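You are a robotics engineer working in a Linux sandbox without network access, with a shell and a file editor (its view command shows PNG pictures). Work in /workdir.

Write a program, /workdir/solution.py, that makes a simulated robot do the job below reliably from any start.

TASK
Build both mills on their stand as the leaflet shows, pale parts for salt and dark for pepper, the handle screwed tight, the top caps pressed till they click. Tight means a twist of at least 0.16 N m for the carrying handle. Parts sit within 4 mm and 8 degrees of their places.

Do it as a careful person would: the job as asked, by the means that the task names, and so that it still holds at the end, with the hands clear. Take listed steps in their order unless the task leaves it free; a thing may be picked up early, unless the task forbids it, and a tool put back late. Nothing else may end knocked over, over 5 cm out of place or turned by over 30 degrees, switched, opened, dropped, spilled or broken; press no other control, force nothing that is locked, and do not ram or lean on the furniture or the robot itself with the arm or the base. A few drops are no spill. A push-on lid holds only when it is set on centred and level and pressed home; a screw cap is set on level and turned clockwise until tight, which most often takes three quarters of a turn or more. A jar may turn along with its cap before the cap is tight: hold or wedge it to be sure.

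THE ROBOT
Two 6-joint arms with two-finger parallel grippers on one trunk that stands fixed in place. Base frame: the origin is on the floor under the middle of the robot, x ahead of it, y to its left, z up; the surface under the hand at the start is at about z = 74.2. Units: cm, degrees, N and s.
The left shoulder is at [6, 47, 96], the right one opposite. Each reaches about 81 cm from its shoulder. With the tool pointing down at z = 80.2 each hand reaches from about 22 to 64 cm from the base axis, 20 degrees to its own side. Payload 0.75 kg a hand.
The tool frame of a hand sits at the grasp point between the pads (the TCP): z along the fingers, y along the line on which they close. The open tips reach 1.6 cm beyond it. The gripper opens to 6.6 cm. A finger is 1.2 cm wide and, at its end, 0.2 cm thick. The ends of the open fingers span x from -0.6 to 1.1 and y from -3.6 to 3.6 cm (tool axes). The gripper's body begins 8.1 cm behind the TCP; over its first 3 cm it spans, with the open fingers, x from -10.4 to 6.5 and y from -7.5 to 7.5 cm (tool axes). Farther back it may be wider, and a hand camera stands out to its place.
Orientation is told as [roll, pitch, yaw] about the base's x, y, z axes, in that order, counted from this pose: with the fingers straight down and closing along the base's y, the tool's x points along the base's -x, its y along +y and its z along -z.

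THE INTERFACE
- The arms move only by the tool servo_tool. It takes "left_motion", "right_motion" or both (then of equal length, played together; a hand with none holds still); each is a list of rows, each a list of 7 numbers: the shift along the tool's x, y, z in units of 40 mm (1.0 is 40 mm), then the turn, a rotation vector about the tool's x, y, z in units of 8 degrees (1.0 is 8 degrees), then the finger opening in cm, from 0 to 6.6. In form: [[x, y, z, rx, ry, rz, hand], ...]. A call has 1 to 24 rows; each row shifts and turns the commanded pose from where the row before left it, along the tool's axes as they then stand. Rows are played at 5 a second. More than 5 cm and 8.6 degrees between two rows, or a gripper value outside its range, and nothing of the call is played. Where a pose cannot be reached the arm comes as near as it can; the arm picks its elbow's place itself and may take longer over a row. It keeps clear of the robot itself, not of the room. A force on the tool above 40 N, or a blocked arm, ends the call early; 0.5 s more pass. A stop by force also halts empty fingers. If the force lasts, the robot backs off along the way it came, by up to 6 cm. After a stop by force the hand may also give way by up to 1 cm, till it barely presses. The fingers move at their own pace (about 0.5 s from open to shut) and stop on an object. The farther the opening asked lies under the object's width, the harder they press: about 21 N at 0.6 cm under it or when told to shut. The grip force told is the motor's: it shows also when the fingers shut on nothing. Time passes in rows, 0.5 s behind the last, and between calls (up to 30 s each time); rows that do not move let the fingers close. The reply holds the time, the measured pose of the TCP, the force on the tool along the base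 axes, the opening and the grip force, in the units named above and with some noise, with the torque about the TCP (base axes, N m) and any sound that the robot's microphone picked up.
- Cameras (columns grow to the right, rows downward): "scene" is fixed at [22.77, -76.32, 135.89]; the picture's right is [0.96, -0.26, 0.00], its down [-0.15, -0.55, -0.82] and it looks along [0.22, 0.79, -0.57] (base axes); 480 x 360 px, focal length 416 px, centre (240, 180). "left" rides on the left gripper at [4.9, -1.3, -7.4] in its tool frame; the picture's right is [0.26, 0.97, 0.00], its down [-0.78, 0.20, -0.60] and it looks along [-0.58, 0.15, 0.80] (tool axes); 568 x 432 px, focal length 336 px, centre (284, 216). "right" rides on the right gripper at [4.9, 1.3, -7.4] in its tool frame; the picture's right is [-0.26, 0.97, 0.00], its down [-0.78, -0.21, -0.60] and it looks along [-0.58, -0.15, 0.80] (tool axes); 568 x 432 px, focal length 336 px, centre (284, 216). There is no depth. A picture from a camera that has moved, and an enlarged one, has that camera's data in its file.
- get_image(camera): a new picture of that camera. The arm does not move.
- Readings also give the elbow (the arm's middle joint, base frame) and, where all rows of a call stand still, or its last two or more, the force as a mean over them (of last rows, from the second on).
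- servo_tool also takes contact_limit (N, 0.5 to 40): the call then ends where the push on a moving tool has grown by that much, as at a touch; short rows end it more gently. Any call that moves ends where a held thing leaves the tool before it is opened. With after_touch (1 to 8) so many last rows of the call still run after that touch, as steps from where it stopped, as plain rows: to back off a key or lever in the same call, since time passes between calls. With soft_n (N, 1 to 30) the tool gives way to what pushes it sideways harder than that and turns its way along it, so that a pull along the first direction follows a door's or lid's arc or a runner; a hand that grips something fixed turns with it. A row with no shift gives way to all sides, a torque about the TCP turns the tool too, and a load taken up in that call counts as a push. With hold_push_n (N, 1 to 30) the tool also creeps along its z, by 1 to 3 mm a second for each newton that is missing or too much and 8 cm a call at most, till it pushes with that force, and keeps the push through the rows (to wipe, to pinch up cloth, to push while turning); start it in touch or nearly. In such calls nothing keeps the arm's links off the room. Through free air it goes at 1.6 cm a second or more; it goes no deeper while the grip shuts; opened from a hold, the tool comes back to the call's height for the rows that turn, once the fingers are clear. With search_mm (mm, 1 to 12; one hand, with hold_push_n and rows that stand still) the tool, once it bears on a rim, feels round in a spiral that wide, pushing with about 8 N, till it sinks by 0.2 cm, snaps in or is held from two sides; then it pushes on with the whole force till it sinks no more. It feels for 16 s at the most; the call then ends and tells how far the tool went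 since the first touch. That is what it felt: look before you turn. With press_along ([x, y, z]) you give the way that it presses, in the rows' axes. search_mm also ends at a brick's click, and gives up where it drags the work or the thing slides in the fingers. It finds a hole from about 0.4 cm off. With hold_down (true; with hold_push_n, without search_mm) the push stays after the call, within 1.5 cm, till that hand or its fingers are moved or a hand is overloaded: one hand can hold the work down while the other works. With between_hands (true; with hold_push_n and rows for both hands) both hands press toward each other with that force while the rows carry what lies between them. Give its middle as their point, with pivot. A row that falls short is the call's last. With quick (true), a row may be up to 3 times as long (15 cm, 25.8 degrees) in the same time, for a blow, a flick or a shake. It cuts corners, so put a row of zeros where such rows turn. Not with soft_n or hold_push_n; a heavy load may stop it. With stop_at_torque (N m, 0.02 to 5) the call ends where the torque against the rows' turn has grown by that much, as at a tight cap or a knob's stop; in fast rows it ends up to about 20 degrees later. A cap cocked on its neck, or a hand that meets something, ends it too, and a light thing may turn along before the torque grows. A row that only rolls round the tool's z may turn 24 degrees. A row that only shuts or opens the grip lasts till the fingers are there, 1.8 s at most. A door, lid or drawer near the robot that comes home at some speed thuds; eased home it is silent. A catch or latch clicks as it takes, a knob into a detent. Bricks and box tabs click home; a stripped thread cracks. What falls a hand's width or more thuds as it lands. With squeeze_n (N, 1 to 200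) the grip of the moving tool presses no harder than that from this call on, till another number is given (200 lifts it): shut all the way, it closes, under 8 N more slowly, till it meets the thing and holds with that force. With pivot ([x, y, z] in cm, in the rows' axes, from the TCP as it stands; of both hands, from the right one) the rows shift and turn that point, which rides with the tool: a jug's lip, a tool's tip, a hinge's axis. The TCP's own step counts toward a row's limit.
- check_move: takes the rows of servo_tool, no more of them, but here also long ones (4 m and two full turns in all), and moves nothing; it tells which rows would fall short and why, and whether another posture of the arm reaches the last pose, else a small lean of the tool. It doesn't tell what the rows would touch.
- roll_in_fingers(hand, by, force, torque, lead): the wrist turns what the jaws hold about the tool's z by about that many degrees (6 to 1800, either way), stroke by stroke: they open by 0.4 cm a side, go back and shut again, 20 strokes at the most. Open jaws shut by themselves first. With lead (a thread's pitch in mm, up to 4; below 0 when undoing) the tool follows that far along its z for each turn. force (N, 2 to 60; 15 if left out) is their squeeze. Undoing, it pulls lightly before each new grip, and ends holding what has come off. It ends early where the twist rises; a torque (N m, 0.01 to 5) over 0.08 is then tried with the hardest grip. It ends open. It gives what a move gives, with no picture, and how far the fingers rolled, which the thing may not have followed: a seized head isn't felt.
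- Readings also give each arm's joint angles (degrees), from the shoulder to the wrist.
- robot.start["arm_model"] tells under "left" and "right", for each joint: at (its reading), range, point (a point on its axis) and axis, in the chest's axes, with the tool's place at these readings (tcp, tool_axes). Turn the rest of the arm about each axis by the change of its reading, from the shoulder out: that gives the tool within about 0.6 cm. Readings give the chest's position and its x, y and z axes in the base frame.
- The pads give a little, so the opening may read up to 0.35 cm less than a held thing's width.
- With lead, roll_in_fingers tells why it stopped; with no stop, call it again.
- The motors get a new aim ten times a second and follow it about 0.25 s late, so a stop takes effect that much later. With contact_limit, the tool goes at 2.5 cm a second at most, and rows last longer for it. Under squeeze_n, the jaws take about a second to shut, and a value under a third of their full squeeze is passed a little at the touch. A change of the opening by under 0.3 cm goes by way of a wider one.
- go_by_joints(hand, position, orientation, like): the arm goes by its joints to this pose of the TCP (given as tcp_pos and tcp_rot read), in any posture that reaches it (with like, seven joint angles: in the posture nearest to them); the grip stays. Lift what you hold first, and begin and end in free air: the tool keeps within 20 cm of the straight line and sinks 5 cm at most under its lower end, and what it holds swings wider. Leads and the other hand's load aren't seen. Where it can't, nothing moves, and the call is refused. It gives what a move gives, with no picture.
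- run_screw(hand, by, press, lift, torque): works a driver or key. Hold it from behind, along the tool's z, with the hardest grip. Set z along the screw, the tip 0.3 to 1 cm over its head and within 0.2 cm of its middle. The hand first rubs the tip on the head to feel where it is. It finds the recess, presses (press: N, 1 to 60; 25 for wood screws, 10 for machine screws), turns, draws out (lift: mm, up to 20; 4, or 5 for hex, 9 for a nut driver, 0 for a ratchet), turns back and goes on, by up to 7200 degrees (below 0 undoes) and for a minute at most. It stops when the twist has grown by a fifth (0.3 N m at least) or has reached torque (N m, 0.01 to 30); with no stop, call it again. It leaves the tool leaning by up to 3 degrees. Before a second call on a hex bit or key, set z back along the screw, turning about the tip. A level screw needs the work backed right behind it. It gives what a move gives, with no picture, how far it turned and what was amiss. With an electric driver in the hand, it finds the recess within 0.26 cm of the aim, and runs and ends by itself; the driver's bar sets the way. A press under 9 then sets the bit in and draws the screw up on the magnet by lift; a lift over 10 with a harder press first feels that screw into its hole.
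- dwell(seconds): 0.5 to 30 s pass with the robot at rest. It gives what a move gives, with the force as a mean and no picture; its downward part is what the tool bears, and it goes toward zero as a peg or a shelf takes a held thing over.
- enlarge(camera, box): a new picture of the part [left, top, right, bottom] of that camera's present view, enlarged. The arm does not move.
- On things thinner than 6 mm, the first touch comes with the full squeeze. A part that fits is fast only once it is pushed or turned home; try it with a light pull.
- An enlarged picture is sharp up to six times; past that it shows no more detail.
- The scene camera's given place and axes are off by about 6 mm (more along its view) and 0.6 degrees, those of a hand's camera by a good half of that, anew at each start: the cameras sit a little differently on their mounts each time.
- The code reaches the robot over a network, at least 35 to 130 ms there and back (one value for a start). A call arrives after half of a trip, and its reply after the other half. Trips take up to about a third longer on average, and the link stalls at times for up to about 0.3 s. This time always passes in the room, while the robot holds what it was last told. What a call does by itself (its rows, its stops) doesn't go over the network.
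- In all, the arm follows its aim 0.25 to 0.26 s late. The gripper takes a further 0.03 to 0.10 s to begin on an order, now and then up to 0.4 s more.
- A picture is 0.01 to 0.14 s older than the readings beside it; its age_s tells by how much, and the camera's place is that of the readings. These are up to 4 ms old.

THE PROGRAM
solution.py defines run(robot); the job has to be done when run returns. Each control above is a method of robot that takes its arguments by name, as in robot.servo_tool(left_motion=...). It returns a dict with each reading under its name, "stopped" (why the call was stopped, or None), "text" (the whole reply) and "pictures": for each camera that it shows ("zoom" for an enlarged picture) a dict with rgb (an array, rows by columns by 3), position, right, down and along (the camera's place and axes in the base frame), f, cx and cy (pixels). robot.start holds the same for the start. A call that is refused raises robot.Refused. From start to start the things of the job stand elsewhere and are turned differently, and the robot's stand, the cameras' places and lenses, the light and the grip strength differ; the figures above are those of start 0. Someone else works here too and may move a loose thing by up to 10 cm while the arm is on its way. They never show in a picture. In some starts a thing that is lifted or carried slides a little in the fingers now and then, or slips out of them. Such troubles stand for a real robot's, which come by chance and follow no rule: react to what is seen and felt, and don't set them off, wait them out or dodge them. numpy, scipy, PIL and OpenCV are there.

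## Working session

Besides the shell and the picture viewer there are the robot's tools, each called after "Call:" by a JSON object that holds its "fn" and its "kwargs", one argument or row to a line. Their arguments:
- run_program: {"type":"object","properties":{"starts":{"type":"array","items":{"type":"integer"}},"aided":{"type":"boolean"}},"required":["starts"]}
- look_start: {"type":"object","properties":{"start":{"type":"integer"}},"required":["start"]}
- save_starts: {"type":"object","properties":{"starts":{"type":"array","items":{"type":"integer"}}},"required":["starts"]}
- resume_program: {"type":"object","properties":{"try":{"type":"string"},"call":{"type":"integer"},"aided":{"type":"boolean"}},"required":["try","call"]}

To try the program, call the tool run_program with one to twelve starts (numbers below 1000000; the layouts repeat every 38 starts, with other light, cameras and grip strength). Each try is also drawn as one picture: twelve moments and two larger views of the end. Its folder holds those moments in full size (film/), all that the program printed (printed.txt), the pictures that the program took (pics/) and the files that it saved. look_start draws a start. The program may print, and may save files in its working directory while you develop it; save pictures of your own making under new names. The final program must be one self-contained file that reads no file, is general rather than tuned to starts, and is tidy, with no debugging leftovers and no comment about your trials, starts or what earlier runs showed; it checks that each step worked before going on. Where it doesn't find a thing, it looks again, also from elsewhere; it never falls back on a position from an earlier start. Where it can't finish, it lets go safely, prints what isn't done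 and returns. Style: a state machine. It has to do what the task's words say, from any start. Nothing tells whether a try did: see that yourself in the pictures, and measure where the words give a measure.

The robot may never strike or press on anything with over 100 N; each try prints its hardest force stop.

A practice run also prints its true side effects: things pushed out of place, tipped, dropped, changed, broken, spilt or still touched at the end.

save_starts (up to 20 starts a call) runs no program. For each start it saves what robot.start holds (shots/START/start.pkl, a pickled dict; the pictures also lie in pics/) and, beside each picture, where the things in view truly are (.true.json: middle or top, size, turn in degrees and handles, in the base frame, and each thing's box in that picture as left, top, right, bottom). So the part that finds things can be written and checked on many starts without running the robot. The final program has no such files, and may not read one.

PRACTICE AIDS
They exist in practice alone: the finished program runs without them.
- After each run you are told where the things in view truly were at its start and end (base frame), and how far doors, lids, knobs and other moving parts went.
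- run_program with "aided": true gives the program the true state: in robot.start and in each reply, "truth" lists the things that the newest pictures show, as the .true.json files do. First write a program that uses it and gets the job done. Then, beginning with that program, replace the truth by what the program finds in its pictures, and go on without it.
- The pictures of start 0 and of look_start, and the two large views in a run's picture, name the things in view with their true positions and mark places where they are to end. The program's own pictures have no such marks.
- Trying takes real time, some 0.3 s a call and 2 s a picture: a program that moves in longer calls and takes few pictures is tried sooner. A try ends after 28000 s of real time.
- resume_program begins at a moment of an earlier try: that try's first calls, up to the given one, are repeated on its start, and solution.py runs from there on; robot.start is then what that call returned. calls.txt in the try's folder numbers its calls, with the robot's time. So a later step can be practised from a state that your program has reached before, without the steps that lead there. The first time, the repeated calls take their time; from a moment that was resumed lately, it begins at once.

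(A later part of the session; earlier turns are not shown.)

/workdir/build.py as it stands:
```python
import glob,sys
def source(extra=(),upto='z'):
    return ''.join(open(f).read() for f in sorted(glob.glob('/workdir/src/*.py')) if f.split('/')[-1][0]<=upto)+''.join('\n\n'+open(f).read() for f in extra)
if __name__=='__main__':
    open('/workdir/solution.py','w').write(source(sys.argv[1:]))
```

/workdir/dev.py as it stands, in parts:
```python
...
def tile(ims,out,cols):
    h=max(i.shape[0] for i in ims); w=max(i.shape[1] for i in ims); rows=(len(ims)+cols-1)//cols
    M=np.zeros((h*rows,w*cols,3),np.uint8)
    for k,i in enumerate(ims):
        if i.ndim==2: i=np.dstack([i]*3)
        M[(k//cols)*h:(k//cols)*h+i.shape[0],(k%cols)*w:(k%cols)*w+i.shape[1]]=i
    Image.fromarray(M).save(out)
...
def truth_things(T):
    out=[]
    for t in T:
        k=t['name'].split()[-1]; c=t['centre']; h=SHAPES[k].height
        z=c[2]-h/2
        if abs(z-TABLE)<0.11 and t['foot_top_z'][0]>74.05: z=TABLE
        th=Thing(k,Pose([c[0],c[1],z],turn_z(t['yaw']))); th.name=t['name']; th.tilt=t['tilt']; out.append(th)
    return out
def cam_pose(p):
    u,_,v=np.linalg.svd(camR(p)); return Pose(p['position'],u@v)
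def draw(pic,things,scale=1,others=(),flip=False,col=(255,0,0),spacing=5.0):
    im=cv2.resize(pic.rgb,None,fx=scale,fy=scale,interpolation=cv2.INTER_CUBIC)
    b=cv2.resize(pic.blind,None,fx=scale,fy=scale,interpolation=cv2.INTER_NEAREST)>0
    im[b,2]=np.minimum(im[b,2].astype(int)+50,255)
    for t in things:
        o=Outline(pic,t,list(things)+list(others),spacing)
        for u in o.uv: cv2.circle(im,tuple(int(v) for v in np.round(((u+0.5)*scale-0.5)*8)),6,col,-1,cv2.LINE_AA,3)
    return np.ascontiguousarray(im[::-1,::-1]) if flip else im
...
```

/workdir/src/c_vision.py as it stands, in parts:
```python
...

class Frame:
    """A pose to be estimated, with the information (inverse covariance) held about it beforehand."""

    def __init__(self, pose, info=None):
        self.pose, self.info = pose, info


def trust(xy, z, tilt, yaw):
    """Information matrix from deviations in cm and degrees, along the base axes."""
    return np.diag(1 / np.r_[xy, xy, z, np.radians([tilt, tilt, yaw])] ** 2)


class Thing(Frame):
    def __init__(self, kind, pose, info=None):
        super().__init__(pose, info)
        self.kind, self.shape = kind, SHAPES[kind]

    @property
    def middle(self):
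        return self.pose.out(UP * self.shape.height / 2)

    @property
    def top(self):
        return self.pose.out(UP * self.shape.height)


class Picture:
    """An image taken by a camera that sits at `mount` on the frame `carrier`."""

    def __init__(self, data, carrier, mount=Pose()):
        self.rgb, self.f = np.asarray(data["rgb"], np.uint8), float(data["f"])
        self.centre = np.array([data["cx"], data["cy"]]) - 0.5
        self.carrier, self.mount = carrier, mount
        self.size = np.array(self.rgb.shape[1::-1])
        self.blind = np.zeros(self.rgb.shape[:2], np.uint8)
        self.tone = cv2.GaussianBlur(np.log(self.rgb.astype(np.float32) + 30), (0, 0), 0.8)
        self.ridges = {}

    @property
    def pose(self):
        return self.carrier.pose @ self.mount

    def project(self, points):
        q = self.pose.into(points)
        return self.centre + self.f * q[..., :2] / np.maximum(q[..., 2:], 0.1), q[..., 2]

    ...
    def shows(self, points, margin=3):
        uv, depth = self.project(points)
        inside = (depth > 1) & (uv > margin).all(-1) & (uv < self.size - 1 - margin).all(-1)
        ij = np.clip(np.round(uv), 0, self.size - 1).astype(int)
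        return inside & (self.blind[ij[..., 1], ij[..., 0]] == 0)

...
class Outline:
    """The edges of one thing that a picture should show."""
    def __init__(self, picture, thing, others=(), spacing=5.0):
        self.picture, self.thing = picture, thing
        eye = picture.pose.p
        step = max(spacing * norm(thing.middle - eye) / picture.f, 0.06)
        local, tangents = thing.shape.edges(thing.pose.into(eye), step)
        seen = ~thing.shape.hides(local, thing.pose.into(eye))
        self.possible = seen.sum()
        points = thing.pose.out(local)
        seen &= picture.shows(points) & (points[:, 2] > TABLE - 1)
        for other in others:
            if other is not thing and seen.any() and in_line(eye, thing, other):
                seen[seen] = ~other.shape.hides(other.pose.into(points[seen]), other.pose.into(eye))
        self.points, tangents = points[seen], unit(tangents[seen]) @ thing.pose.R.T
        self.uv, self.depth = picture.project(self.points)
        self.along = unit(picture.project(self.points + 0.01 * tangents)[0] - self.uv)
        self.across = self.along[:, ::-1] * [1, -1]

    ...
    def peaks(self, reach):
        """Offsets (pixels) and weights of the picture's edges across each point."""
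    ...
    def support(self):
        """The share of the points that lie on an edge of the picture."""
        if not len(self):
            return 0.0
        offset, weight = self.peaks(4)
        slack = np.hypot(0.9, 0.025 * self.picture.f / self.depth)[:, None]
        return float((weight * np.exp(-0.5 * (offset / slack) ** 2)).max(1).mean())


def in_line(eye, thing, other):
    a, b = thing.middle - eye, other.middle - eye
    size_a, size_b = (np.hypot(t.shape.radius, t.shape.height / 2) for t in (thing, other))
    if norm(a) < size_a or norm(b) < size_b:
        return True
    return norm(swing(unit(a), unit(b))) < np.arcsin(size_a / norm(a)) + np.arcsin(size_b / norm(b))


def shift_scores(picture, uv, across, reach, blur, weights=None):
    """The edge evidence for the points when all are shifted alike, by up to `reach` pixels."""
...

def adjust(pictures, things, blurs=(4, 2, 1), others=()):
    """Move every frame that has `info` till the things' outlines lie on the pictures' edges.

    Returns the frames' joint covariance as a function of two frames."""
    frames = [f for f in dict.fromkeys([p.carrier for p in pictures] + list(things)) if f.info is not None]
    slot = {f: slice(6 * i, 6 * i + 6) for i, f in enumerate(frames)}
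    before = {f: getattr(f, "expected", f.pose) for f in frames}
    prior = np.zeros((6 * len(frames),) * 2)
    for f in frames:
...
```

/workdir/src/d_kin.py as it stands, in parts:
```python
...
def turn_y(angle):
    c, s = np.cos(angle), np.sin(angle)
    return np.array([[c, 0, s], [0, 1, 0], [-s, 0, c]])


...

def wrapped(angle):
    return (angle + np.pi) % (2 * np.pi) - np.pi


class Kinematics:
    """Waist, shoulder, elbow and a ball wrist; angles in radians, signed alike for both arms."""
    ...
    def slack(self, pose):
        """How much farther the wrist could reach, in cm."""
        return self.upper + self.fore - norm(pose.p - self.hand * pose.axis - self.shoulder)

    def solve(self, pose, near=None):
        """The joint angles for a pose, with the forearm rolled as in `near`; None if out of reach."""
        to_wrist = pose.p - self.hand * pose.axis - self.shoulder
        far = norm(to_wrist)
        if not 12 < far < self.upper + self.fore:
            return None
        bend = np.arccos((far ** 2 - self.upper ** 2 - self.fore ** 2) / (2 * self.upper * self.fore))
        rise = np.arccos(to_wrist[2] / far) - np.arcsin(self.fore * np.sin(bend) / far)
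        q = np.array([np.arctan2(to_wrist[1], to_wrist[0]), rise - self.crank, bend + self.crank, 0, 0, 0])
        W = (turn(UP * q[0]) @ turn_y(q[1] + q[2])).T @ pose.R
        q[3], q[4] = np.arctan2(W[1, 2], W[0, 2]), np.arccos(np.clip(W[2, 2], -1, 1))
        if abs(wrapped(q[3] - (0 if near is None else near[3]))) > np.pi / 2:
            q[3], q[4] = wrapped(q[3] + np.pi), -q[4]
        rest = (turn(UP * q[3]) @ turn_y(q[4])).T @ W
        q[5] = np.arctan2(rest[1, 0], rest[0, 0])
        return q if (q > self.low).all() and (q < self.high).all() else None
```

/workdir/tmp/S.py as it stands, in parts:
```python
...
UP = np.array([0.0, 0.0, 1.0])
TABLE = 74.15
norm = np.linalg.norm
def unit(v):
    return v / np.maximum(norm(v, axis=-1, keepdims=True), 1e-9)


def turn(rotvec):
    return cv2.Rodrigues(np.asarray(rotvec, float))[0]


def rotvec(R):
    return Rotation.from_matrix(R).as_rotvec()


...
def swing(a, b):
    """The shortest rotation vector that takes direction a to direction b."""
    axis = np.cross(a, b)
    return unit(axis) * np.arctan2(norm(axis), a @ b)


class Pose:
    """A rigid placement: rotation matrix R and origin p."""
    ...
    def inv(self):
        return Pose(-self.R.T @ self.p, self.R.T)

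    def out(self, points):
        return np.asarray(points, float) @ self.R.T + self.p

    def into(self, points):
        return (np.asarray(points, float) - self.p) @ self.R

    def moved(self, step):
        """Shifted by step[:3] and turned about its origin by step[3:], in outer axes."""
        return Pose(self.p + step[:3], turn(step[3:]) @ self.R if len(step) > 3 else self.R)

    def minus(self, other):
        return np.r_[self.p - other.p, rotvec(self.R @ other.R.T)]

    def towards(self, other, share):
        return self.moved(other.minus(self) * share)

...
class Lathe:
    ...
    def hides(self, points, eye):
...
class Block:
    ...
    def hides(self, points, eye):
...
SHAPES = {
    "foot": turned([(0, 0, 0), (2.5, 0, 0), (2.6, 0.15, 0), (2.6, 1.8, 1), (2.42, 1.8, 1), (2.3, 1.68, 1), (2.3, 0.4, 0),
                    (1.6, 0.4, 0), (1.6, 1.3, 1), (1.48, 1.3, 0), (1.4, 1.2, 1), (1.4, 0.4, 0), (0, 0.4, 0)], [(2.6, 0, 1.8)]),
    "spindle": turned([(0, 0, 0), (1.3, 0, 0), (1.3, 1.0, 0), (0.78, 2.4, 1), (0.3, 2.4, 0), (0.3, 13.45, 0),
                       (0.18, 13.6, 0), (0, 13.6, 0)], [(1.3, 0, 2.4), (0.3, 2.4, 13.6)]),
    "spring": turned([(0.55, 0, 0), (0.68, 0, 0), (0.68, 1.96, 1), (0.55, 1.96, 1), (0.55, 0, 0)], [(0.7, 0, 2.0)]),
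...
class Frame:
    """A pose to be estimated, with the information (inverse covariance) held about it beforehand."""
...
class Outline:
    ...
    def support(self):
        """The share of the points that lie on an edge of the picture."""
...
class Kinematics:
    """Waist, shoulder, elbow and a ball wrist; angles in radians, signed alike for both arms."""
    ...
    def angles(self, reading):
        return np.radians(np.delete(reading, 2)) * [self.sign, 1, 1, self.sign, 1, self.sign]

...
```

View /workdir/tmp/m.png

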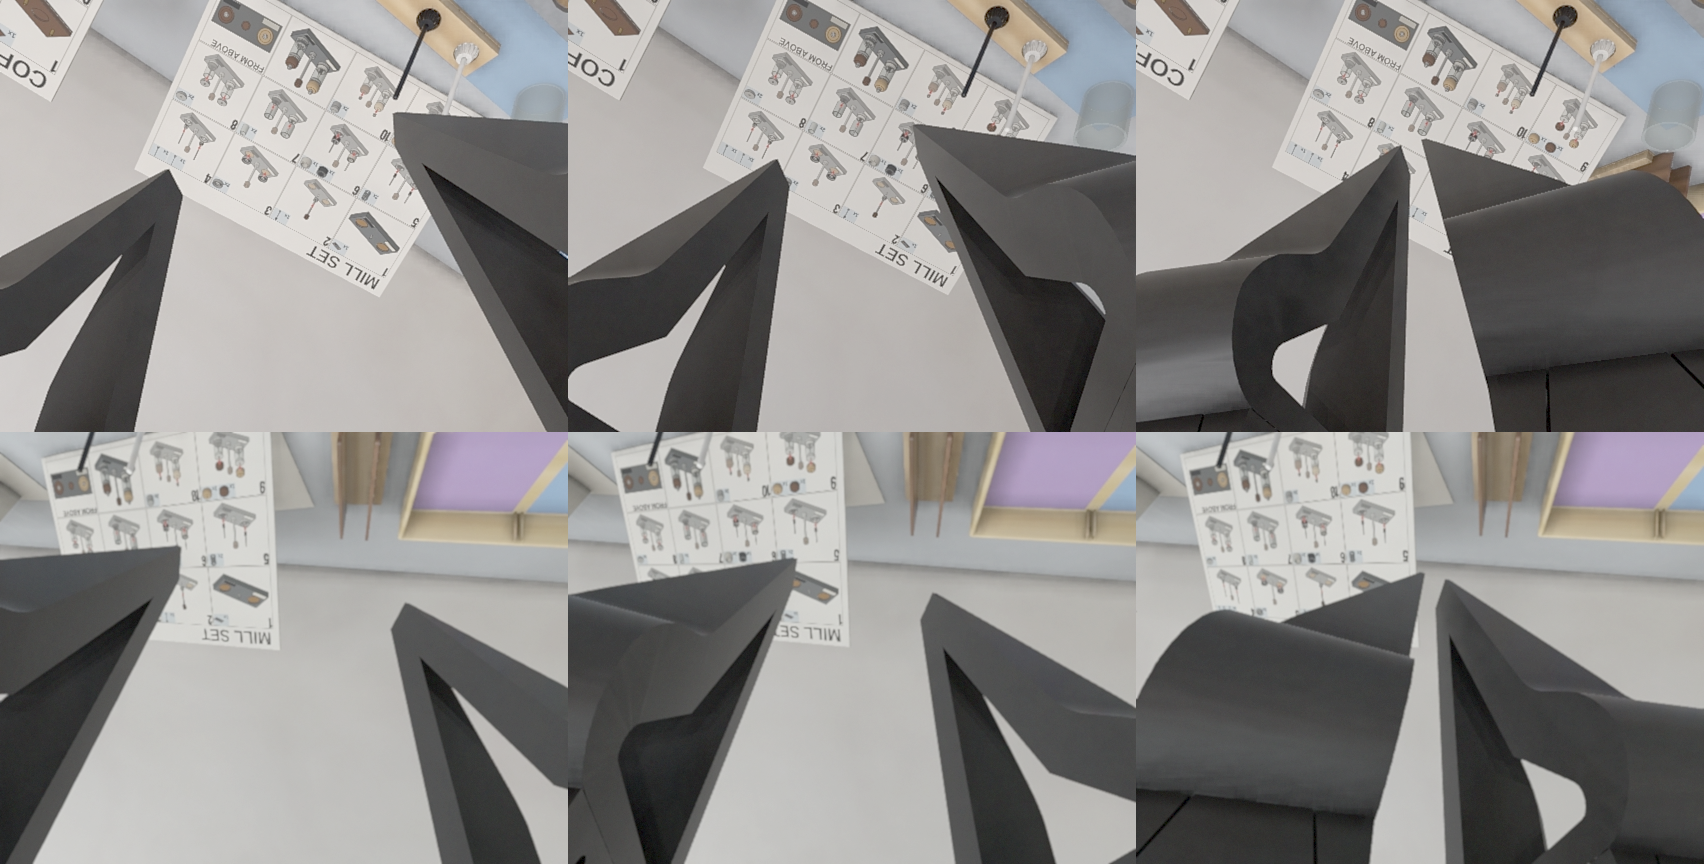

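```bash
cd /workdir && python3 - <<'EOF'
s=open('src/c_vision.py').read()
a=s.index('class Frame:'); b=s.index('    def project(self, points):')
s=s[:a]+'''class Frame:
    """A pose that is known relative to a parent frame."""

    def __init__(self, local=Pose(), parent=None):
        self.local, self.parent = local, parent

    @property
    def pose(self):
        return self.parent.pose @ self.local if self.parent else self.local

    def lineage(self):
        return [self] + (self.parent.lineage() if self.parent else [])

    def twists(self):
        """How each of the six numbers of `local` moves space: shift at the origin, and spin."""
        axes = (self.parent.pose.R if self.parent else np.eye(3)).T
        return np.block([[axes, 0 * axes], [np.cross(self.pose.p, axes), axes]]).T


class Thing(Frame):
    def __init__(self, kind, local, parent=None):
        super().__init__(local, parent)
        self.kind, self.shape = kind, SHAPES[kind]

    @property
    def middle(self):
        return self.pose.out(UP * self.shape.height / 2)

    @property
    def top(self):
        return self.pose.out(UP * self.shape.height)


class Picture:
    """An image and the frame of its camera; `blind` marks where the robot is in the way."""

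    def __init__(self, data, camera):
        self.rgb, self.f = np.asarray(data["rgb"], np.uint8), float(data["f"])
        self.centre = np.array([data["cx"], data["cy"]]) - 0.5
        self.camera, self.pose = camera, camera.pose
        self.size = np.array(self.rgb.shape[1::-1])
        self.blind = np.zeros(self.rgb.shape[:2], np.uint8)
        self.tone = cv2.GaussianBlur(np.log(self.rgb.astype(np.float32) + 30), (0, 0), 0.8)
        self.ridges = {}

    def cover(self, corners, margin):
        """Mark the image of a convex body as blind."""
        q = self.pose.into(corners + margin * np.sign(corners - corners.mean(0)))
        near, far = q[q[:, 2] <= 0.5], q[q[:, 2] > 0.5]
        if len(far):
            share = (far[:, None, 2:] - 0.5) / (far[:, None, 2:] - near[:, 2:])
            q = np.vstack([far, (far[:, None] + share * (near - far[:, None])).reshape(-1, 3)])
            uv = np.clip(self.centre + self.f * q[:, :2] / q[:, 2:], -30000, 30000)
            cv2.fillConvexPoly(self.blind, cv2.convexHull(np.round(uv).astype(np.int32)), 1)

'''+s[b:]
a=s.index('def adjust(')
s=s[:a]+'''def deviations(xy, z, tilt, yaw):
    """A covariance from standard deviations in cm and degrees."""
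    return np.diag(np.r_[xy, xy, z, np.radians([tilt, tilt, yaw])] ** 2)


class Belief:
    """One Gaussian over all uncertain frames: joint offsets, cameras and things."""

    def __init__(self):
        self.span, self.P = {}, np.zeros((0, 0))

    def loosen(self, frame, covariance, keep=1.0):
        """Add doubt about a frame; with keep=0, forget what was known of it."""
        if frame not in self.span:
            self.span[frame] = slice(len(self.P), len(self.P) + 6)
            self.P = np.pad(self.P, (0, 6))
        span = self.span[frame]
        self.P[span] *= keep
        self.P[:, span] *= keep
        self.P[span, span] += covariance

    def saved(self):
        return {frame: frame.local for frame in self.span}, self.P.copy()

    def restore(self, saved):
        for frame, local in saved[0].items():
            frame.local = local
        self.P[:len(saved[1]), :len(saved[1])] = saved[1]

    def links(self, frame, other):
        """The state's columns that move `frame` relative to `other`, and their twists."""
        mine, theirs = frame.lineage(), other.lineage() if other else []
        chain = [(f, 1) for f in mine if f not in theirs] + [(f, -1) for f in theirs if f not in mine]
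        chain = [(f, sign) for f, sign in chain if f in self.span]
        columns = np.array([i for f, _ in chain for i in range(self.span[f].start, self.span[f].stop)], int)
        return columns, np.hstack([np.zeros((6, 0))] + [sign * f.twists() for f, sign in chain])

    def spread(self, frame, other, point):
        """The covariance of a point of `frame`, as seen from `other`."""
        columns, twists = self.links(frame, other)
        moves = twists[:3] + np.cross(twists[3:].T, point).T
        return moves @ self.P[np.ix_(columns, columns)] @ moves.T

    def blur(self, outline, frame, other):
        """By how many pixels an outline may be off through the doubt between two frames."""
        spread = self.spread(frame, other, outline.points.mean(0))
        axes = outline.picture.pose.R[:, :2]
        return np.sqrt(np.linalg.eigvalsh(axes.T @ spread @ axes)[-1] + 1e-9) * outline.picture.f / outline.depth.mean()

    def fit(self, pictures, things, others=()):
        """Update the belief so that the things' outlines lie on the pictures' edges."""
        start, gone = self.saved()[0], np.zeros(len(self.P))
        for stage in (self.seek_together, self.seek_singly, 3.0, 1.7, 1.0):
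            views = []
            for picture in pictures:
                picture.pose = picture.camera.pose
                outlines = (Outline(picture, thing, list(things) + list(others)) for thing in things)
                views.append([outline for outline in outlines if len(outline) > 5])
            outlines = sum(views, [])
            if not outlines:
                return
            if callable(stage):
                shifts = [shift for view in views if view for shift in stage(view)]
                if not any(shift.any() for shift in shifts):
                    continue
                edges, widths = [(shift[:, None], np.ones((len(shift), 1))) for shift in shifts], [100.0]
            else:
                edges = [o.peaks(int(min(3 * stage * o.slack.max() + 2, 60))) for o in outlines]
                widths = stage * np.geomspace(1.2, 0.7, 5)
            gone, normal = self.solve(outlines, edges, widths, gone)
            for frame, span in self.span.items():
                frame.local = start[frame].moved(gone[span])
        self.P -= self.P @ np.linalg.solve(np.eye(len(gone)) + normal @ self.P, normal @ self.P)
        self.P = (self.P + self.P.T) / 2
        for picture in pictures:
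            picture.pose = picture.camera.pose

    def solve(self, outlines, edges, widths, gone):
        """The most likely state, each outline point being drawn softly to the edges near it."""
        rows = []
        for outline in outlines:
            columns, twists = self.links(outline.thing, outline.picture.camera)
            pull = outline.pull()
            rows.append((columns, np.c_[pull, np.cross(outline.points, pull)] @ twists))
        total = gone
        for width in widths:
            normal, right = np.zeros_like(self.P), np.zeros(len(gone))
            for outline, (offset, weight), (columns, jacobian) in zip(outlines, edges, rows):
                miss = offset - (jacobian @ (total - gone)[columns])[:, None]
                near = weight * np.exp(-0.5 * (miss / (width * 1.5 * outline.slack[:, None])) ** 2)
                found = near.sum(1)
                aim = (near * offset).sum(1) / (found + 1e-12) + jacobian @ gone[columns]
                w = found / (found + 0.25) / (outline.slack ** 2 * np.clip(width, 1, 3) * (1 + len(found) / 25))
                normal[np.ix_(columns, columns)] += jacobian.T @ (jacobian * w[:, None])
                right[columns] += jacobian.T @ (w * aim)
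            total = self.P @ np.linalg.solve(np.eye(len(gone)) + normal @ self.P, right)
        return total, normal

    def seek_together(self, outlines):
        """Offsets across the outlines from shifting and rolling those of the standing things alike."""
        picture = outlines[0].picture
        loose = [o for o in outlines if not o.thing.parent or o.thing.parent not in picture.camera.lineage()]
        blur = np.median([self.blur(o, o.thing, picture.camera) for o in loose] or [0])
        if blur < 2.5:
            return [np.zeros(len(o)) for o in outlines]
        uv, across = np.vstack([o.uv for o in loose]), np.vstack([o.across for o in loose])
        weights = np.concatenate([np.full(len(o), (len(o) + 25) ** -0.5) for o in loose])
        middle, every = uv.mean(0), len(uv) // 500 + 1
        step = 2.5 / norm(uv - middle, axis=1).mean()
        count = int(min(1.5 * blur / picture.f, 0.12) / step)
        tries = []
        for roll in np.arange(-count, count + 1) * step:
            spin = turn(UP * roll)[:2, :2]
            rolled = middle + (uv - middle) @ spin
            tries.append((*best_shift(picture, rolled[::every], across[::every], blur, weights[::every]), spin))
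        _, shift, spin = max(tries, key=lambda t: t[0])
        return [((middle + (o.uv - middle) @ spin + shift - o.uv) * o.across).sum(1) * (o in loose) for o in outlines]

    def seek_singly(self, outlines):
        """Offsets across the outlines from shifting each doubtful thing by itself."""
        offsets = []
        for o in outlines:
            blur = min(self.blur(o, o.thing, other) for other in (o.thing.parent, o.picture.camera))
            offsets.append(o.across @ (best_shift(o.picture, o.uv, o.across, blur)[1] if blur > 2.5 else np.zeros(2)))
        return offsets


def best_shift(picture, uv, across, blur, weights=None):
    """The score and the size of the shift that puts points on edges, if `blur` pixels are to be expected."""
    reach = int(min(3 * blur + 2, 110))
    steps = np.arange(-reach, reach + 1)
    scores = shift_scores(picture, uv, across, reach, 2.0, weights) - 0.008 * (steps[:, None] ** 2 + steps ** 2) / blur ** 2
    v, u = np.unravel_index(scores.argmax(), scores.shape)
    return scores[v, u], steps[[u, v]].astype(float)
'''
s=s.replace('''        eye = picture.pose.p
        step = max(spacing * norm(thing.middle - eye) / picture.f, 0.06)
        local, tangents = thing.shape.edges(thing.pose.into(eye), step)
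        seen = ~thing.shape.hides(local, thing.pose.into(eye))
        self.possible = seen.sum()
        points = thing.pose.out(local)
        seen &= picture.shows(points) & (points[:, 2] > TABLE - 1)
        for other in others:
            if other is not thing and seen.any() and in_line(eye, thing, other):
                seen[seen] = ~other.shape.hides(other.pose.into(points[seen]), other.pose.into(eye))
        self.points, tangents = points[seen], unit(tangents[seen]) @ thing.pose.R.T
        self.uv, self.depth = picture.project(self.points)
''','''        eye, pose = picture.pose.p, thing.pose
        step = max(spacing * norm(thing.middle - eye) / picture.f, 0.06)
        local, tangents = thing.shape.edges(pose.into(eye), step)
        points = pose.out(local)
        seen = picture.shows(points)
        for other in [thing] + [other for other in others if other is not thing]:
            if seen.any() and in_line(eye, thing, other):
                place = other.pose
                seen[seen] = ~other.shape.hides(place.into(points[seen]), place.into(eye))
        self.points, tangents = points[seen], unit(tangents[seen]) @ pose.R.T
        self.uv, self.depth = picture.project(self.points)
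        self.slack = np.hypot(0.6, 0.015 * picture.f / self.depth)
''')
s=s.replace("slack = np.hypot(0.9, 0.025 * self.picture.f / self.depth)[:, None]\n        return float((weight * np.exp(-0.5 * (offset / slack) ** 2)).max(1).mean())","return float((weight * np.exp(-0.5 * (offset / (1.6 * self.slack[:, None])) ** 2)).max(1).mean())")
s=s.replace("    return norm(swing(unit(a), unit(b))) < np.arcsin(size_a / norm(a)) + np.arcsin(size_b / norm(b))","    return unit(a) @ unit(b) > np.cos(np.arcsin(size_a / norm(a)) + np.arcsin(size_b / norm(b)))")
open('src/c_vision.py','w').write(s)

s=open('src/d_kin.py').read()
a=s.index('    def solve(')
s=s[:a]+'''    def solve(self, pose):
        """The joint angles for a pose, with the wrist bent the usual way; None if out of reach."""
        to_wrist = pose.p - self.hand * pose.axis - self.shoulder
        far = norm(to_wrist)
        if not 12 < far < self.upper + self.fore:
            return None
        bend = np.arccos((far ** 2 - self.upper ** 2 - self.fore ** 2) / (2 * self.upper * self.fore))
        rise = np.arccos(to_wrist[2] / far) - np.arcsin(self.fore * np.sin(bend) / far)
        q = np.array([np.arctan2(to_wrist[1], to_wrist[0]), rise - self.crank, bend + self.crank, 0, 0, 0])
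        W = (turn(UP * q[0]) @ turn_y(q[1] + q[2])).T @ pose.R
        q[3:] = np.arctan2(W[1, 2], W[0, 2]), np.arccos(np.clip(W[2, 2], -1, 1)), np.arctan2(W[2, 1], -W[2, 0])
        return q
'''
s=s.replace('''def wrapped(angle):
    return (angle + np.pi) % (2 * np.pi) - np.pi


''','')
open('src/d_kin.py','w').write(s)
EOF
python3 - <<'EOF'
import pickle
L=pickle.load(open('/workdir/runs/008_start0/log.pkl','rb'))[0]
z=L[0][1]; print(z['rgb'].shape,{k:v for k,v in z.items() if k!='rgb'})
L=pickle.load(open('/workdir/runs/006_start0/log.pkl','rb')); print(len(L),L[0][0],L[0][1].keys(),L[0][2].keys())
for l in L: print(l[0],l[1][l[0]+'_tcp_pos'],l[1][l[0]+'_tcp_rot'],end='; ')
EOF
```

```text
(360, 480, 3) {'position': array([ 22.77, -76.32, 135.89]), 'right': array([ 0.9646, -0.2636,  0.    ]), 'down': array([-0.1504, -0.5505, -0.8212]), 'along': array([ 0.2165,  0.7922, -0.5706]), 'f': 1050.4, 'cx': 217.6, 'cy': 292.2, 'age_s': 0.067}
32 right dict_keys(['stopped', 'text', 't', 'left_tcp_pos', 'left_tcp_rot', 'left_ft_force', 'left_mean force', 'left_ft_torque', 'left_width', 'left_grasp_force', 'left_joint angles', 'left_elbow', 'right_tcp_pos', 'right_tcp_rot', 'right_ft_force', 'right_mean force', 'right_ft_torque', 'right_width', 'right_grasp_force', 'right_joint angles', 'right_elbow', 'chest position', 'chest axes', 'truth', 'pictures']) dict_keys(['stopped', 'text', 'taken', 'truth', 'pictures'])
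right [31.98, -18.1, 99.12] [-0.6, 1.3, 29.8]; right [32.03, -5.21, 100.16] [-0.3, -0.3, 44.4]; right [40.03, -17.74, 99.23] [0.0, 1.1, 44.9]; right [39.99, -17.88, 94.27] [0.0, -18.9, 45.1]; right [35.95, -21.93, 91.59] [-0.1, -34.4, 45.2]; right [41.83, -16.25, 90.06] [-0.1, -39.7, 45.1]; right [41.71, -16.13, 95.72] [0.3, -43.3, 44.6]; right [41.89, -16.27, 97.23] [0.2, -45.2, 19.8]; right [41.75, -16.03, 97.2] [-0.6, -45.1, 70.4]; right [44.92, -8.12, 100.19] [-0.3, -30.1, 45.2]; right [47.7, -21.84, 98.14] [0.2, -10.2, 30.2]; right [47.91, -21.93, 98.18] [0.2, 14.7, 30.2]; right [36.0, -11.98, 100.06] [-0.3, 24.8, 30.0]; right [36.19, -11.91, 98.99] [-1.3, 0.4, -19.7]; right [36.11, -11.9, 99.04] [0.8, 1.0, 89.6]; right [32.06, -17.78, 99.38] [-0.7, 1.0, 30.3]; left [31.89, 18.34, 100.49] [0.1, -0.1, -30.0]; left [32.0, 5.31, 100.49] [0.2, -0.5, -44.8]; left [39.94, 17.67, 98.97] [-0.1, 1.4, -45.0]; left [39.88, 17.76, 94.2] [-0.3, -18.4, -45.2]; left [35.85, 21.71, 91.6] [-0.5, -33.8, -44.9]; left [41.78, 16.06, 90.42] [-0.1, -40.1, -44.8]; left [41.68, 16.01, 95.81] [-0.4, -43.6, -44.8]; left [41.93, 16.15, 97.38] [-0.4, -45.4, -19.5]; left [41.81, 15.97, 97.46] [0.4, -45.4, -70.2]; left [44.9, 8.1, 100.34] [-0.1, -30.4, -44.9]; left [47.8, 21.78, 98.41] [-0.4, -10.5, -30.2]; left [47.88, 21.83, 98.38] [-0.4, 14.5, -30.2]; left [36.25, 12.16, 100.32] [-0.2, 24.3, -30.0]; left [36.09, 11.9, 99.02] [1.2, 0.8, 20.0]; left [36.08, 11.95, 99.09] [-0.8, 1.0, -89.7]; left [32.12, 17.84, 99.33] [0.4, 0.9, -30.1]; 
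```

```bash
cd /workdir && cat > src/e_arm.py <<'EOF'


# --------------------------------------------------------------------------------------
# The robot: its shape, its soft joints and its cameras
# --------------------------------------------------------------------------------------

OPEN = 6.6


def frustum(front, back):
    """Corners of a body between two rectangles (z, x from, x to, y from, y to) in tool axes."""
    return np.array([(x, y, z) for z, x0, x1, y0, y1 in (front, back) for x in (x0, x1) for y in (y0, y1)])


def filled(corners, largest):
    """Spheres (x, y, z, radius) that fill such a body."""
    spheres, length, depth = [], corners[0, 2] - corners[4, 2], 0.0
    while depth < length:
        low, high = (corners[i] + (corners[i + 4] - corners[i]) * depth / length for i in (0, 3))
        radius = np.clip((high - low)[:2].min() / 2, 0.15, largest)
        inset = np.clip(depth, 0.8 * radius, length - 0.8 * radius)
        xs, ys = (np.linspace(a + 0.8 * radius, b - 0.8 * radius, max(int(np.ceil((b - a) / (1.7 * radius) - 0.2)), 1))
                  for a, b in zip(low[:2], high[:2]))
        spheres += [(x, y, corners[0, 2] - inset, radius) for x in xs for y in ys]
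        depth = inset + max(1.4 * radius, 0.4) if inset < length - 0.8 * radius else length
    return np.array(spheres)


FINGER = [frustum((1.6, -0.15, 1.05, 0.0, 0.2), (-4.6, -2.7, 2.75, 0.1, 3.0)),
          frustum((-4.6, -2.9, 2.9, -0.1, 3.3), (-7.0, -3.0, 3.0, -0.1, 3.8))]
BODY = [frustum((-7.0, -3.7, 3.3, -7.8, 7.8), (-10.7, -4.2, 3.3, -7.8, 7.8)),
        frustum((-9.4, -11.5, -6.3, -2.9, 2.9), (-13.8, -11.5, -6.3, -2.9, 2.9)),
        frustum((-10.7, -6.3, -3.0, -1.6, 1.6), (-13.5, -6.3, -3.0, -1.6, 1.6)),
        frustum((-10.7, -3.3, 3.3, -3.3, 3.3), (-23.0, -3.3, 3.3, -3.3, 3.3))]
FINGER_SPHERES = np.vstack([filled(FINGER[0], 0.8), filled(FINGER[1], 1.2)])
BODY_SPHERES = np.vstack([filled(piece, size) for piece, size in zip(BODY, (1.3, 1.4, 1.4, 3.9))])
LINK_RADIUS, LENS_RADIUS = 4.0, 1.5

FRICTION = np.radians([0.12, 0.85, 0.42, 0.05, 0.25, 0.05])
OFFSET_DOUBT = np.diag(np.radians([1.0, 1.0, 1.2, 3.0, 3.0, 3.0]) ** 2)
DRIFT_DOUBT = deviations(0.08, 0.08, 0.2, 0.2)
MOUNT_DOUBT = deviations(0.35, 0.4, 0.4, 0.4)


class Offsets:
    def __init__(self, angles):
        self.angles = angles

    def moved(self, step):
        return Offsets(self.angles + step)


class Joints(Frame):
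    """The tool's pose from the joint readings q and their unknown offsets."""

    def __init__(self, kinematics, q):
        super().__init__(Offsets(np.zeros(6)))
        self.kinematics, self.q = kinematics, q

    @property
    def pose(self):
        return self.kinematics.pose(self.q + self.local.angles)

    def twists(self):
        _, points, axes = self.kinematics.chain(self.q + self.local.angles)
        return np.c_[np.cross(points, axes), axes].T


def camera_pose(data):
    u, _, v = np.linalg.svd(np.c_[data["right"], data["down"], data["along"]])
    return Pose(data["position"], u @ v)


class Arm:
    """One arm. Postures are true joint angles; `aim` is what its motors were last told."""

    def __init__(self, side, start, belief):
        self.side, self.belief, self.sign = side, belief, 1 if side == "left" else -1
        self.kinematics = Kinematics(start["arm_model"][side], np.array(start["chest position"]))
        self.joints = Joints(self.kinematics, self.kinematics.angles(start[side + "_joint angles"]))
        self.tool = Frame(parent=self.joints)
        self.opening, self.held = OPEN, None
        belief.loosen(self.joints, OFFSET_DOUBT)
        belief.loosen(self.tool, DRIFT_DOUBT)
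        self.read(start)
        self.aim = self.joints.q.copy()
        self.camera = Frame(self.tool.pose.inv() @ camera_pose(start["pictures"][side]), self.tool)
        belief.loosen(self.camera, MOUNT_DOUBT)

    def read(self, reply):
        q = self.kinematics.angles(reply[self.side + "_joint angles"])
        q += np.linalg.pinv(self.kinematics.jacobian(q)[:3]) @ (reply[self.side + "_tcp_pos"] - self.kinematics.pose(q).p)
        keep = np.exp(-max(norm(q - self.joints.q) - 0.005, 0) / 0.8)
        self.tool.local = Pose().towards(self.tool.local, keep)
        self.belief.loosen(self.tool, DRIFT_DOUBT * (1 - keep ** 2), keep)
        self.joints.q, self.width = q, reply[self.side + "_width"]

    @property
    def posture(self):
        return self.joints.q + self.joints.local.angles

    def posture_for(self, pose, least_bend=9.0):
        """The posture that puts the tool at a pose, or None if it is too near a limit or a straight wrist."""
        q = self.kinematics.solve(pose @ self.tool.local.inv())
        if q is None:
            return None
        read = np.degrees(q - self.joints.local.angles)
        inside = (read > np.degrees(self.kinematics.low) + 8).all() and (read < np.degrees(self.kinematics.high) - 8).all()
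        return q if inside and read[4] > least_bend and read[2] > 26 and abs(read[3]) < 150 else None

    def spheres(self, q=None, width=None):
        """The room that the arm takes: finger spheres first."""
        tool, points, _ = self.kinematics.chain(self.posture if q is None else q)
        finger = FINGER_SPHERES + [0, (self.width if width is None else width) / 2, 0, 0]
        lens = np.r_[self.camera.local.p + [0.3, 0, -0.8], LENS_RADIUS]
        hand = np.vstack([finger, finger * [1, -1, 1, 1], lens, BODY_SPHERES])
        hand[:, :3] = (tool @ self.tool.local).out(hand[:, :3])
        links = np.vstack([np.linspace(points[i], points[i + 1], 8)[1:] for i in (1, 2)])
        return np.vstack([hand, np.c_[links, np.full(len(links), LINK_RADIUS)]])

    def cover(self, picture):
        """Mark where this arm is in a picture's way."""
        tool, points, _ = self.kinematics.chain(self.posture)
        own = picture.camera is self.camera
        doubt = np.sqrt(np.trace(self.belief.spread(self.tool, picture.camera, tool.p)))
        pieces = [(piece + [0, self.width / 2, 0]) * [1, side, 1] for piece in FINGER for side in (1, -1)]
        if not own:
            pieces += BODY + [frustum((1.2, -1.2, 1.2, -1.2, 1.2), (-1.2, -1.2, 1.2, -1.2, 1.2)) + self.camera.local.p + [0.3, 0, -0.8]]
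            box = frustum((1, -1, 1, -1, 1), (-1, -1, 1, -1, 1)) * LINK_RADIUS * 0.75
            for i in (1, 2):
                picture.cover(np.vstack([points[i] + box, points[i + 1] + box]), 0)
        for piece in pieces:
            picture.cover(self.tool.pose.out(piece), 0.04 + 0.4 * min(doubt, 1.0))

    def sag(self, q):
        """How far the shoulder's aim must lie above its reading to carry the arm."""
        reach = norm((self.kinematics.pose(q).p - self.kinematics.shoulder)[:2])
        return np.radians([0, -0.026 * (reach - 33), 0, 0, 0, 0])

    def rows(self, postures):
        """Rows that lead through the postures, each joint aimed past its friction."""
        last, rows = self.joints.q, []
        lag = self.aim - last - self.sag(last)
        command = self.kinematics.pose(self.aim)
        self.sliding = np.zeros(6)
        for q in np.array(postures) - self.joints.local.angles:
            way, urge = np.sign(q - last), np.minimum(np.abs(q - last) / np.radians(0.06), 1)
            lag = lag + urge * (way * np.clip(way * lag, FRICTION, FRICTION + np.radians(0.8)) - lag)
            self.sliding = np.where(urge == 1, way, self.sliding)
            self.aim, last = q + self.sag(q) + lag, q
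            target = self.kinematics.pose(self.aim)
            count = int(max(norm(target.p - command.p) / 4.6, np.degrees(norm(target.minus(command)[3:])) / 8)) + 1
            for k in range(count):
                step = command.towards(target, 1 / (count - k))
                rows.append([*(command.into(step.p) / 4).tolist(), *(np.degrees(rotvec(command.R.T @ step.R)) / 8).tolist(), self.opening])
                command = step
        return rows

    def anchor(self, before):
        """A joint that has just slid trails its aim by its friction: keep the reckoned aim in step with that."""
        q = self.joints.q
        slid = (q - before) * self.sliding > np.radians(0.2)
        self.aim = self.aim + 0.7 * slid * (q + self.sag(q) + self.sliding * FRICTION - self.aim)


def eased(start, end, pace, arm):
    """Postures from one to another, about `pace` cm apart at the tool."""
    a, b = arm.kinematics.pose(start), arm.kinematics.pose(end)
    size = max(norm(b.p - a.p), np.degrees(norm(b.minus(a)[3:])) / 2.2, np.degrees(np.abs(end - start).max()) / 4)
    count = int(size / pace) + 1
    share = np.linspace(0, 1, count + 1 + (count > 2))[1:, None]
    return list(start + (end - start) * (share + (3 * share ** 2 - 2 * share ** 3 - share) * 0.4))


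class Rig:
    """The robot as a whole, and what is believed about it."""

    def __init__(self, robot):
        self.robot, self.belief = robot, Belief()
        self.arms = [Arm(side, robot.start, self.belief) for side in ("left", "right")]
        self.scene = Frame(camera_pose(robot.start["pictures"]["scene"]))
        self.belief.loosen(self.scene, deviations(0.7, 0.7, 0.6, 0.6))
        self.cameras = {self.scene: "scene", **{arm.camera: arm.side for arm in self.arms}}
        self.reply = robot.start

    def other(self, arm):
        return self.arms[arm is self.arms[0]]

    def note(self, reply):
        self.reply = reply
        for arm in self.arms:
            arm.read(reply)
        return reply

    def rest(self):
        return self.note(self.robot.dwell(seconds=0.5))

    def play(self, arm, postures, **options):
        """Move an arm through postures; tells whether it got through without a stop."""
        before, rows = arm.joints.q, arm.rows(postures)
        for chunk in np.array_split(rows, (len(rows) + 23) // 24):
            if self.note(self.robot.servo_tool(**{arm.side + "_motion": chunk.tolist()}, **options))["stopped"]:
                arm.aim = arm.joints.q + arm.sag(arm.joints.q)
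                return False
        arm.anchor(before)
        return True

    def grip(self, arm, opening, **options):
        arm.opening = float(opening)
        self.note(self.robot.servo_tool(**{arm.side + "_motion": [[0.0] * 6 + [arm.opening]] * 3}, **options))

    def settle(self, arm, goal, point=np.zeros(3), across=0.06, height=0.15, tries=8):
        """Nudge the tool till a point of it lies within these distances of where `goal` puts it."""
        for attempt in range(tries + 1):
            tool = arm.tool.pose
            miss = np.r_[goal.out(point) - tool.out(point), goal.minus(tool)[3:]]
            done = norm(miss[:2]) < across and abs(miss[2]) < height and np.degrees(norm(miss[3:5])) < 1.0
            if done or attempt == tries:
                return done
            twists = arm.joints.twists()
            moves = np.vstack([twists[:3] + np.cross(twists[3:].T, tool.out(point)).T, twists[3:]])
            care = 1 / np.r_[across, across, height, np.radians([1.0, 1.0, 3.0])]
            reluctance = np.diag(1 / np.radians([2.0, 0.7, 1.2, 6.0, 3.0, 6.0]))
            step = np.linalg.lstsq(np.vstack([moves * care[:, None], reluctance]), np.r_[miss * care, np.zeros(6)], rcond=None)[0]
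            self.play(arm, [arm.posture + step])

    def look(self, camera, focus=None, size=0.0):
        """A new picture; with a focus, enlarged to show about `size` cm to each side of that point."""
        name = self.cameras[camera]
        whole = self.robot.start["pictures"][name]
        frame = np.array(np.shape(whole["rgb"])[1::-1])
        half = frame / 2
        if focus is not None:
            q = camera.pose.into(focus)
            half = half * np.clip(size * whole["f"] / q[2] / half[1], 1 / 6, 1)
        if half[0] > 0.45 * frame[0]:
            data = self.robot.get_image(camera=name)["pictures"][name]
        else:
            middle = np.clip(np.array([whole["cx"], whole["cy"]]) + whole["f"] * q[:2] / q[2], half, frame - half)
            data = self.robot.enlarge(camera=name, box=np.r_[middle - half, middle + half].tolist())["pictures"]["zoom"]
        picture = Picture(data, camera)
        for arm in self.arms:
            arm.cover(picture)
        return picture
EOF
python3 - <<'EOF'
s=open('/workdir/dev.py').read()
s=s.replace("def cam_pose(p):","""class FakeRobot:
    def __init__(s,start): s.start=start
def start_of(n): return pickle.load(open(f'/workdir/shots/{n}/start.pkl','rb'))
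def prior(kind): return deviations(0.1,0.03,2 if kind=='head' else 0.15,0.4 if kind in('stand','rack') else 0.01)
def cam_pose(p):""")
open('/workdir/dev.py','w').write(s)
EOF
cat > t9.py <<'EOF'
from dev import *
import time,sys
print(len(FINGER_SPHERES),len(BODY_SPHERES))
n=int(sys.argv[1])
L=pickle.load(open(f'runs/006_start{n}/log.pkl','rb')); st=start_of(n)
rig=Rig(FakeRobot(st)); B=rig.belief
T=truth_things(json.load(open(f'shots/{n}/pics/000_scene.true.json'))['things'])
for t in T: B.loosen(t,prior(t.kind))
ims=[]
for i,(side,r,p) in enumerate(L):
    rig.note(r); arm=rig.arms[side=='right']
    pic=Picture(p['pictures'][side],arm.camera)
    for a in rig.arms: a.cover(pic)
    before=arm.tool.pose; t0=time.time(); B.fit([pic],T); dt=time.time()-t0
    os_=[Outline(pic,t,T) for t in T]; sup=sum(len(o)*o.support() for o in os_)/max(1,sum(len(o) for o in os_))
    d=arm.tool.pose.minus(before); d[3:]*=57.3
    print(i,side[0],'%.1fs sup %.2f'%(dt,sup),d,np.degrees(arm.joints.local.angles),arm.camera.local.p)
    if i in (0,5,12,16,21,28): ims.append(draw(pic,T,flip=True))
tile(ims,'tmp/m.png',3)
EOF
python3 t9.py 0
```

```text
51 68
0 r 0.4s sup 0.67 [-0.27  0.32  0.06  1.42  1.65  1.63] [-0.45  0.13 -0.27  2.12  0.21 -2.48] [ 4.76  1.15 -7.42]
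1 r 0.1s sup 0.69 [ 0.09 -0.07 -0.01  0.05  0.17  0.03] [-0.62  0.11 -0.2   2.24  0.21 -2.67] [ 4.76  1.19 -7.45]
2 r 0.1s sup 0.69 [ 0.13 -0.14  0.03  0.02  0.12  0.1 ] [-0.83  0.21 -0.3   2.24  0.28 -2.93] [ 4.82  1.25 -7.52]
3 r 0.1s sup 0.68 [-0.01  0.01  0.01  0.08  0.14 -0.16] [-0.86  0.2  -0.28  2.4   0.27 -2.95] [ 4.81  1.23 -7.54]
4 r 0.1s sup 0.70 [-0.05 -0.03 -0.02  0.04 -0.04  0.  ] [-0.82  0.17 -0.15  2.39  0.14 -2.93] [ 4.81  1.22 -7.6 ]
5 r 0.1s sup 0.64 [ 0.05 -0.03  0.06  0.04 -0.1   0.08] [-0.86  0.09 -0.12  2.4   0.16 -2.98] [ 4.8   1.22 -7.54]
6 r 0.1s sup 0.64 [-0.    0.01  0.03 -0.02 -0.08  0.05] [-0.86  0.06 -0.11  2.39  0.15 -3.  ] [ 4.8   1.23 -7.54]
7 r 0.2s sup 0.64 [-0.01 -0.01  0.04  0.1  -0.07 -0.01] [-0.86  0.02 -0.08  2.36  0.15 -2.96] [ 4.79  1.22 -7.52]
8 r 0.1s sup 0.69 [-0.01  0.03 -0.01  0.03  0.08 -0.03] [-0.84  0.02 -0.08  2.37  0.16 -2.92] [ 4.79  1.21 -7.51]
9 r 0.1s sup 0.60 [-0.04  0.05 -0.    0.05 -0.04 -0.02] [-0.82  0.01 -0.06  2.37  0.14 -2.9 ] [ 4.78  1.22 -7.5 ]
10 r 0.1s sup 0.67 [ 0.06 -0.05  0.   -0.04 -0.04 -0.02] [-0.82  0.01 -0.05  2.35  0.13 -2.88] [ 4.78  1.22 -7.5 ]
11 r 0.1s sup 0.65 [-0.01 -0.04  0.01  0.   -0.07  0.02] [-0.82 -0.03 -0.04  2.34  0.13 -2.89] [ 4.8   1.22 -7.47]
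12 r 0.1s sup 0.69 [-0.02  0.01 -0.03  0.1   0.03  0.01] [-0.83 -0.04 -0.02  2.35  0.11 -2.91] [ 4.8   1.22 -7.46]
13 r 0.1s sup 0.75 [-0.   -0.05 -0.04 -0.01 -0.05 -0.01] [-0.83 -0.1   0.05  2.34  0.1  -2.91] [ 4.77  1.22 -7.44]
14 r 0.1s sup 0.68 [-0.06 -0.04  0.04 -0.05  0.05  0.08] [-0.85 -0.15  0.1   2.35  0.1  -2.93] [ 4.76  1.23 -7.43]
15 r 0.1s sup 0.68 [ 0.   -0.01  0.03 -0.07 -0.01  0.02] [-0.84 -0.14  0.09  2.35  0.12 -2.92] [ 4.76  1.23 -7.44]
16 l 0.3s sup 0.60 [-0.45  0.12  0.08 -0.58  2.75 -3.28] [ 0.82  0.19 -0.35 -2.36  1.65  4.42] [ 4.7  -1.01 -7.53]
17 l 0.1s sup 0.64 [ 0.17  0.14  0.1  -0.12  0.13  0.03] [ 1.11  0.17 -0.5  -2.48  1.82  4.69] [ 4.74 -1.11 -7.45]
18 l 0.1s sup 0.61 [-0.04 -0.01  0.05 -0.04  0.07 -0.03] [ 1.12  0.15 -0.51 -2.55  1.92  4.71] [ 4.71 -1.09 -7.45]
19 l 0.1s sup 0.62 [ 0.06 -0.07 -0.1  -0.1   0.13  0.03] [ 1.09  0.37 -0.78 -2.6   2.04  4.68] [ 4.82 -1.04 -7.42]
20 l 0.1s sup 0.57 [-0.05 -0.03 -0.04 -0.1   0.17 -0.01] [ 1.    0.43 -0.8  -2.58  2.08  4.56] [ 4.84 -0.96 -7.46]
21 l 0.1s sup 0.58 [-0.14  0.01  0.05 -0.08 -0.    0.03] [ 0.91  0.26 -0.58 -2.56  2.    4.47] [ 4.76 -0.92 -7.45]
22 l 0.1s sup 0.54 [-0.01 -0.01  0.03 -0.03 -0.03  0.09] [ 0.92  0.24 -0.56 -2.57  1.99  4.47] [ 4.75 -0.92 -7.45]
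23 l 0.2s sup 0.47 [ 0.04 -0.    0.03  0.1  -0.08  0.06] [ 0.96  0.27 -0.63 -2.55  2.06  4.5 ] [ 4.76 -0.97 -7.45]
24 l 0.1s sup 0.62 [ 0.04  0.19  0.02  0.1  -0.02  0.23] [ 1.09  0.23 -0.53 -2.53  1.97  4.56] [ 4.74 -1.07 -7.49]
25 l 0.1s sup 0.57 [ 0.01 -0.07  0.07 -0.02 -0.1  -0.02] [ 1.08  0.18 -0.48 -2.53  1.93  4.55] [ 4.71 -1.08 -7.48]
26 l 0.1s sup 0.53 [ 0.   -0.01 -0.02  0.03 -0.15 -0.02] [ 1.06  0.19 -0.47 -2.52  1.92  4.53] [ 4.72 -1.06 -7.49]
27 l 0.1s sup 0.55 [-0.   -0.01  0.04 -0.07 -0.16 -0.23] [ 1.04  0.19 -0.48 -2.55  1.92  4.55] [ 4.73 -1.05 -7.49]
28 l 0.1s sup 0.61 [-0.05 -0.02  0.05  0.07  0.04 -0.06] [ 1.01  0.2  -0.51 -2.56  1.94  4.53] [ 4.75 -1.04 -7.49]
29 l 0.1s sup 0.60 [ 0.19  0.11 -0.05 -0.02 -0.09  0.03] [ 1.18  0.12 -0.44 -2.53  1.93  4.62] [ 4.71 -1.19 -7.45]
30 l 0.1s sup 0.65 [ 0.04  0.19  0.08 -0.12  0.09  0.07] [ 1.28  0.09 -0.44 -2.54  1.98  4.68] [ 4.75 -1.27 -7.42]
31 l 0.1s sup 0.61 [ 0.01  0.02 -0.03  0.21  0.07 -0.02] [ 1.28  0.08 -0.44 -2.54  1.99  4.68] [ 4.74 -1.27 -7.42]
```

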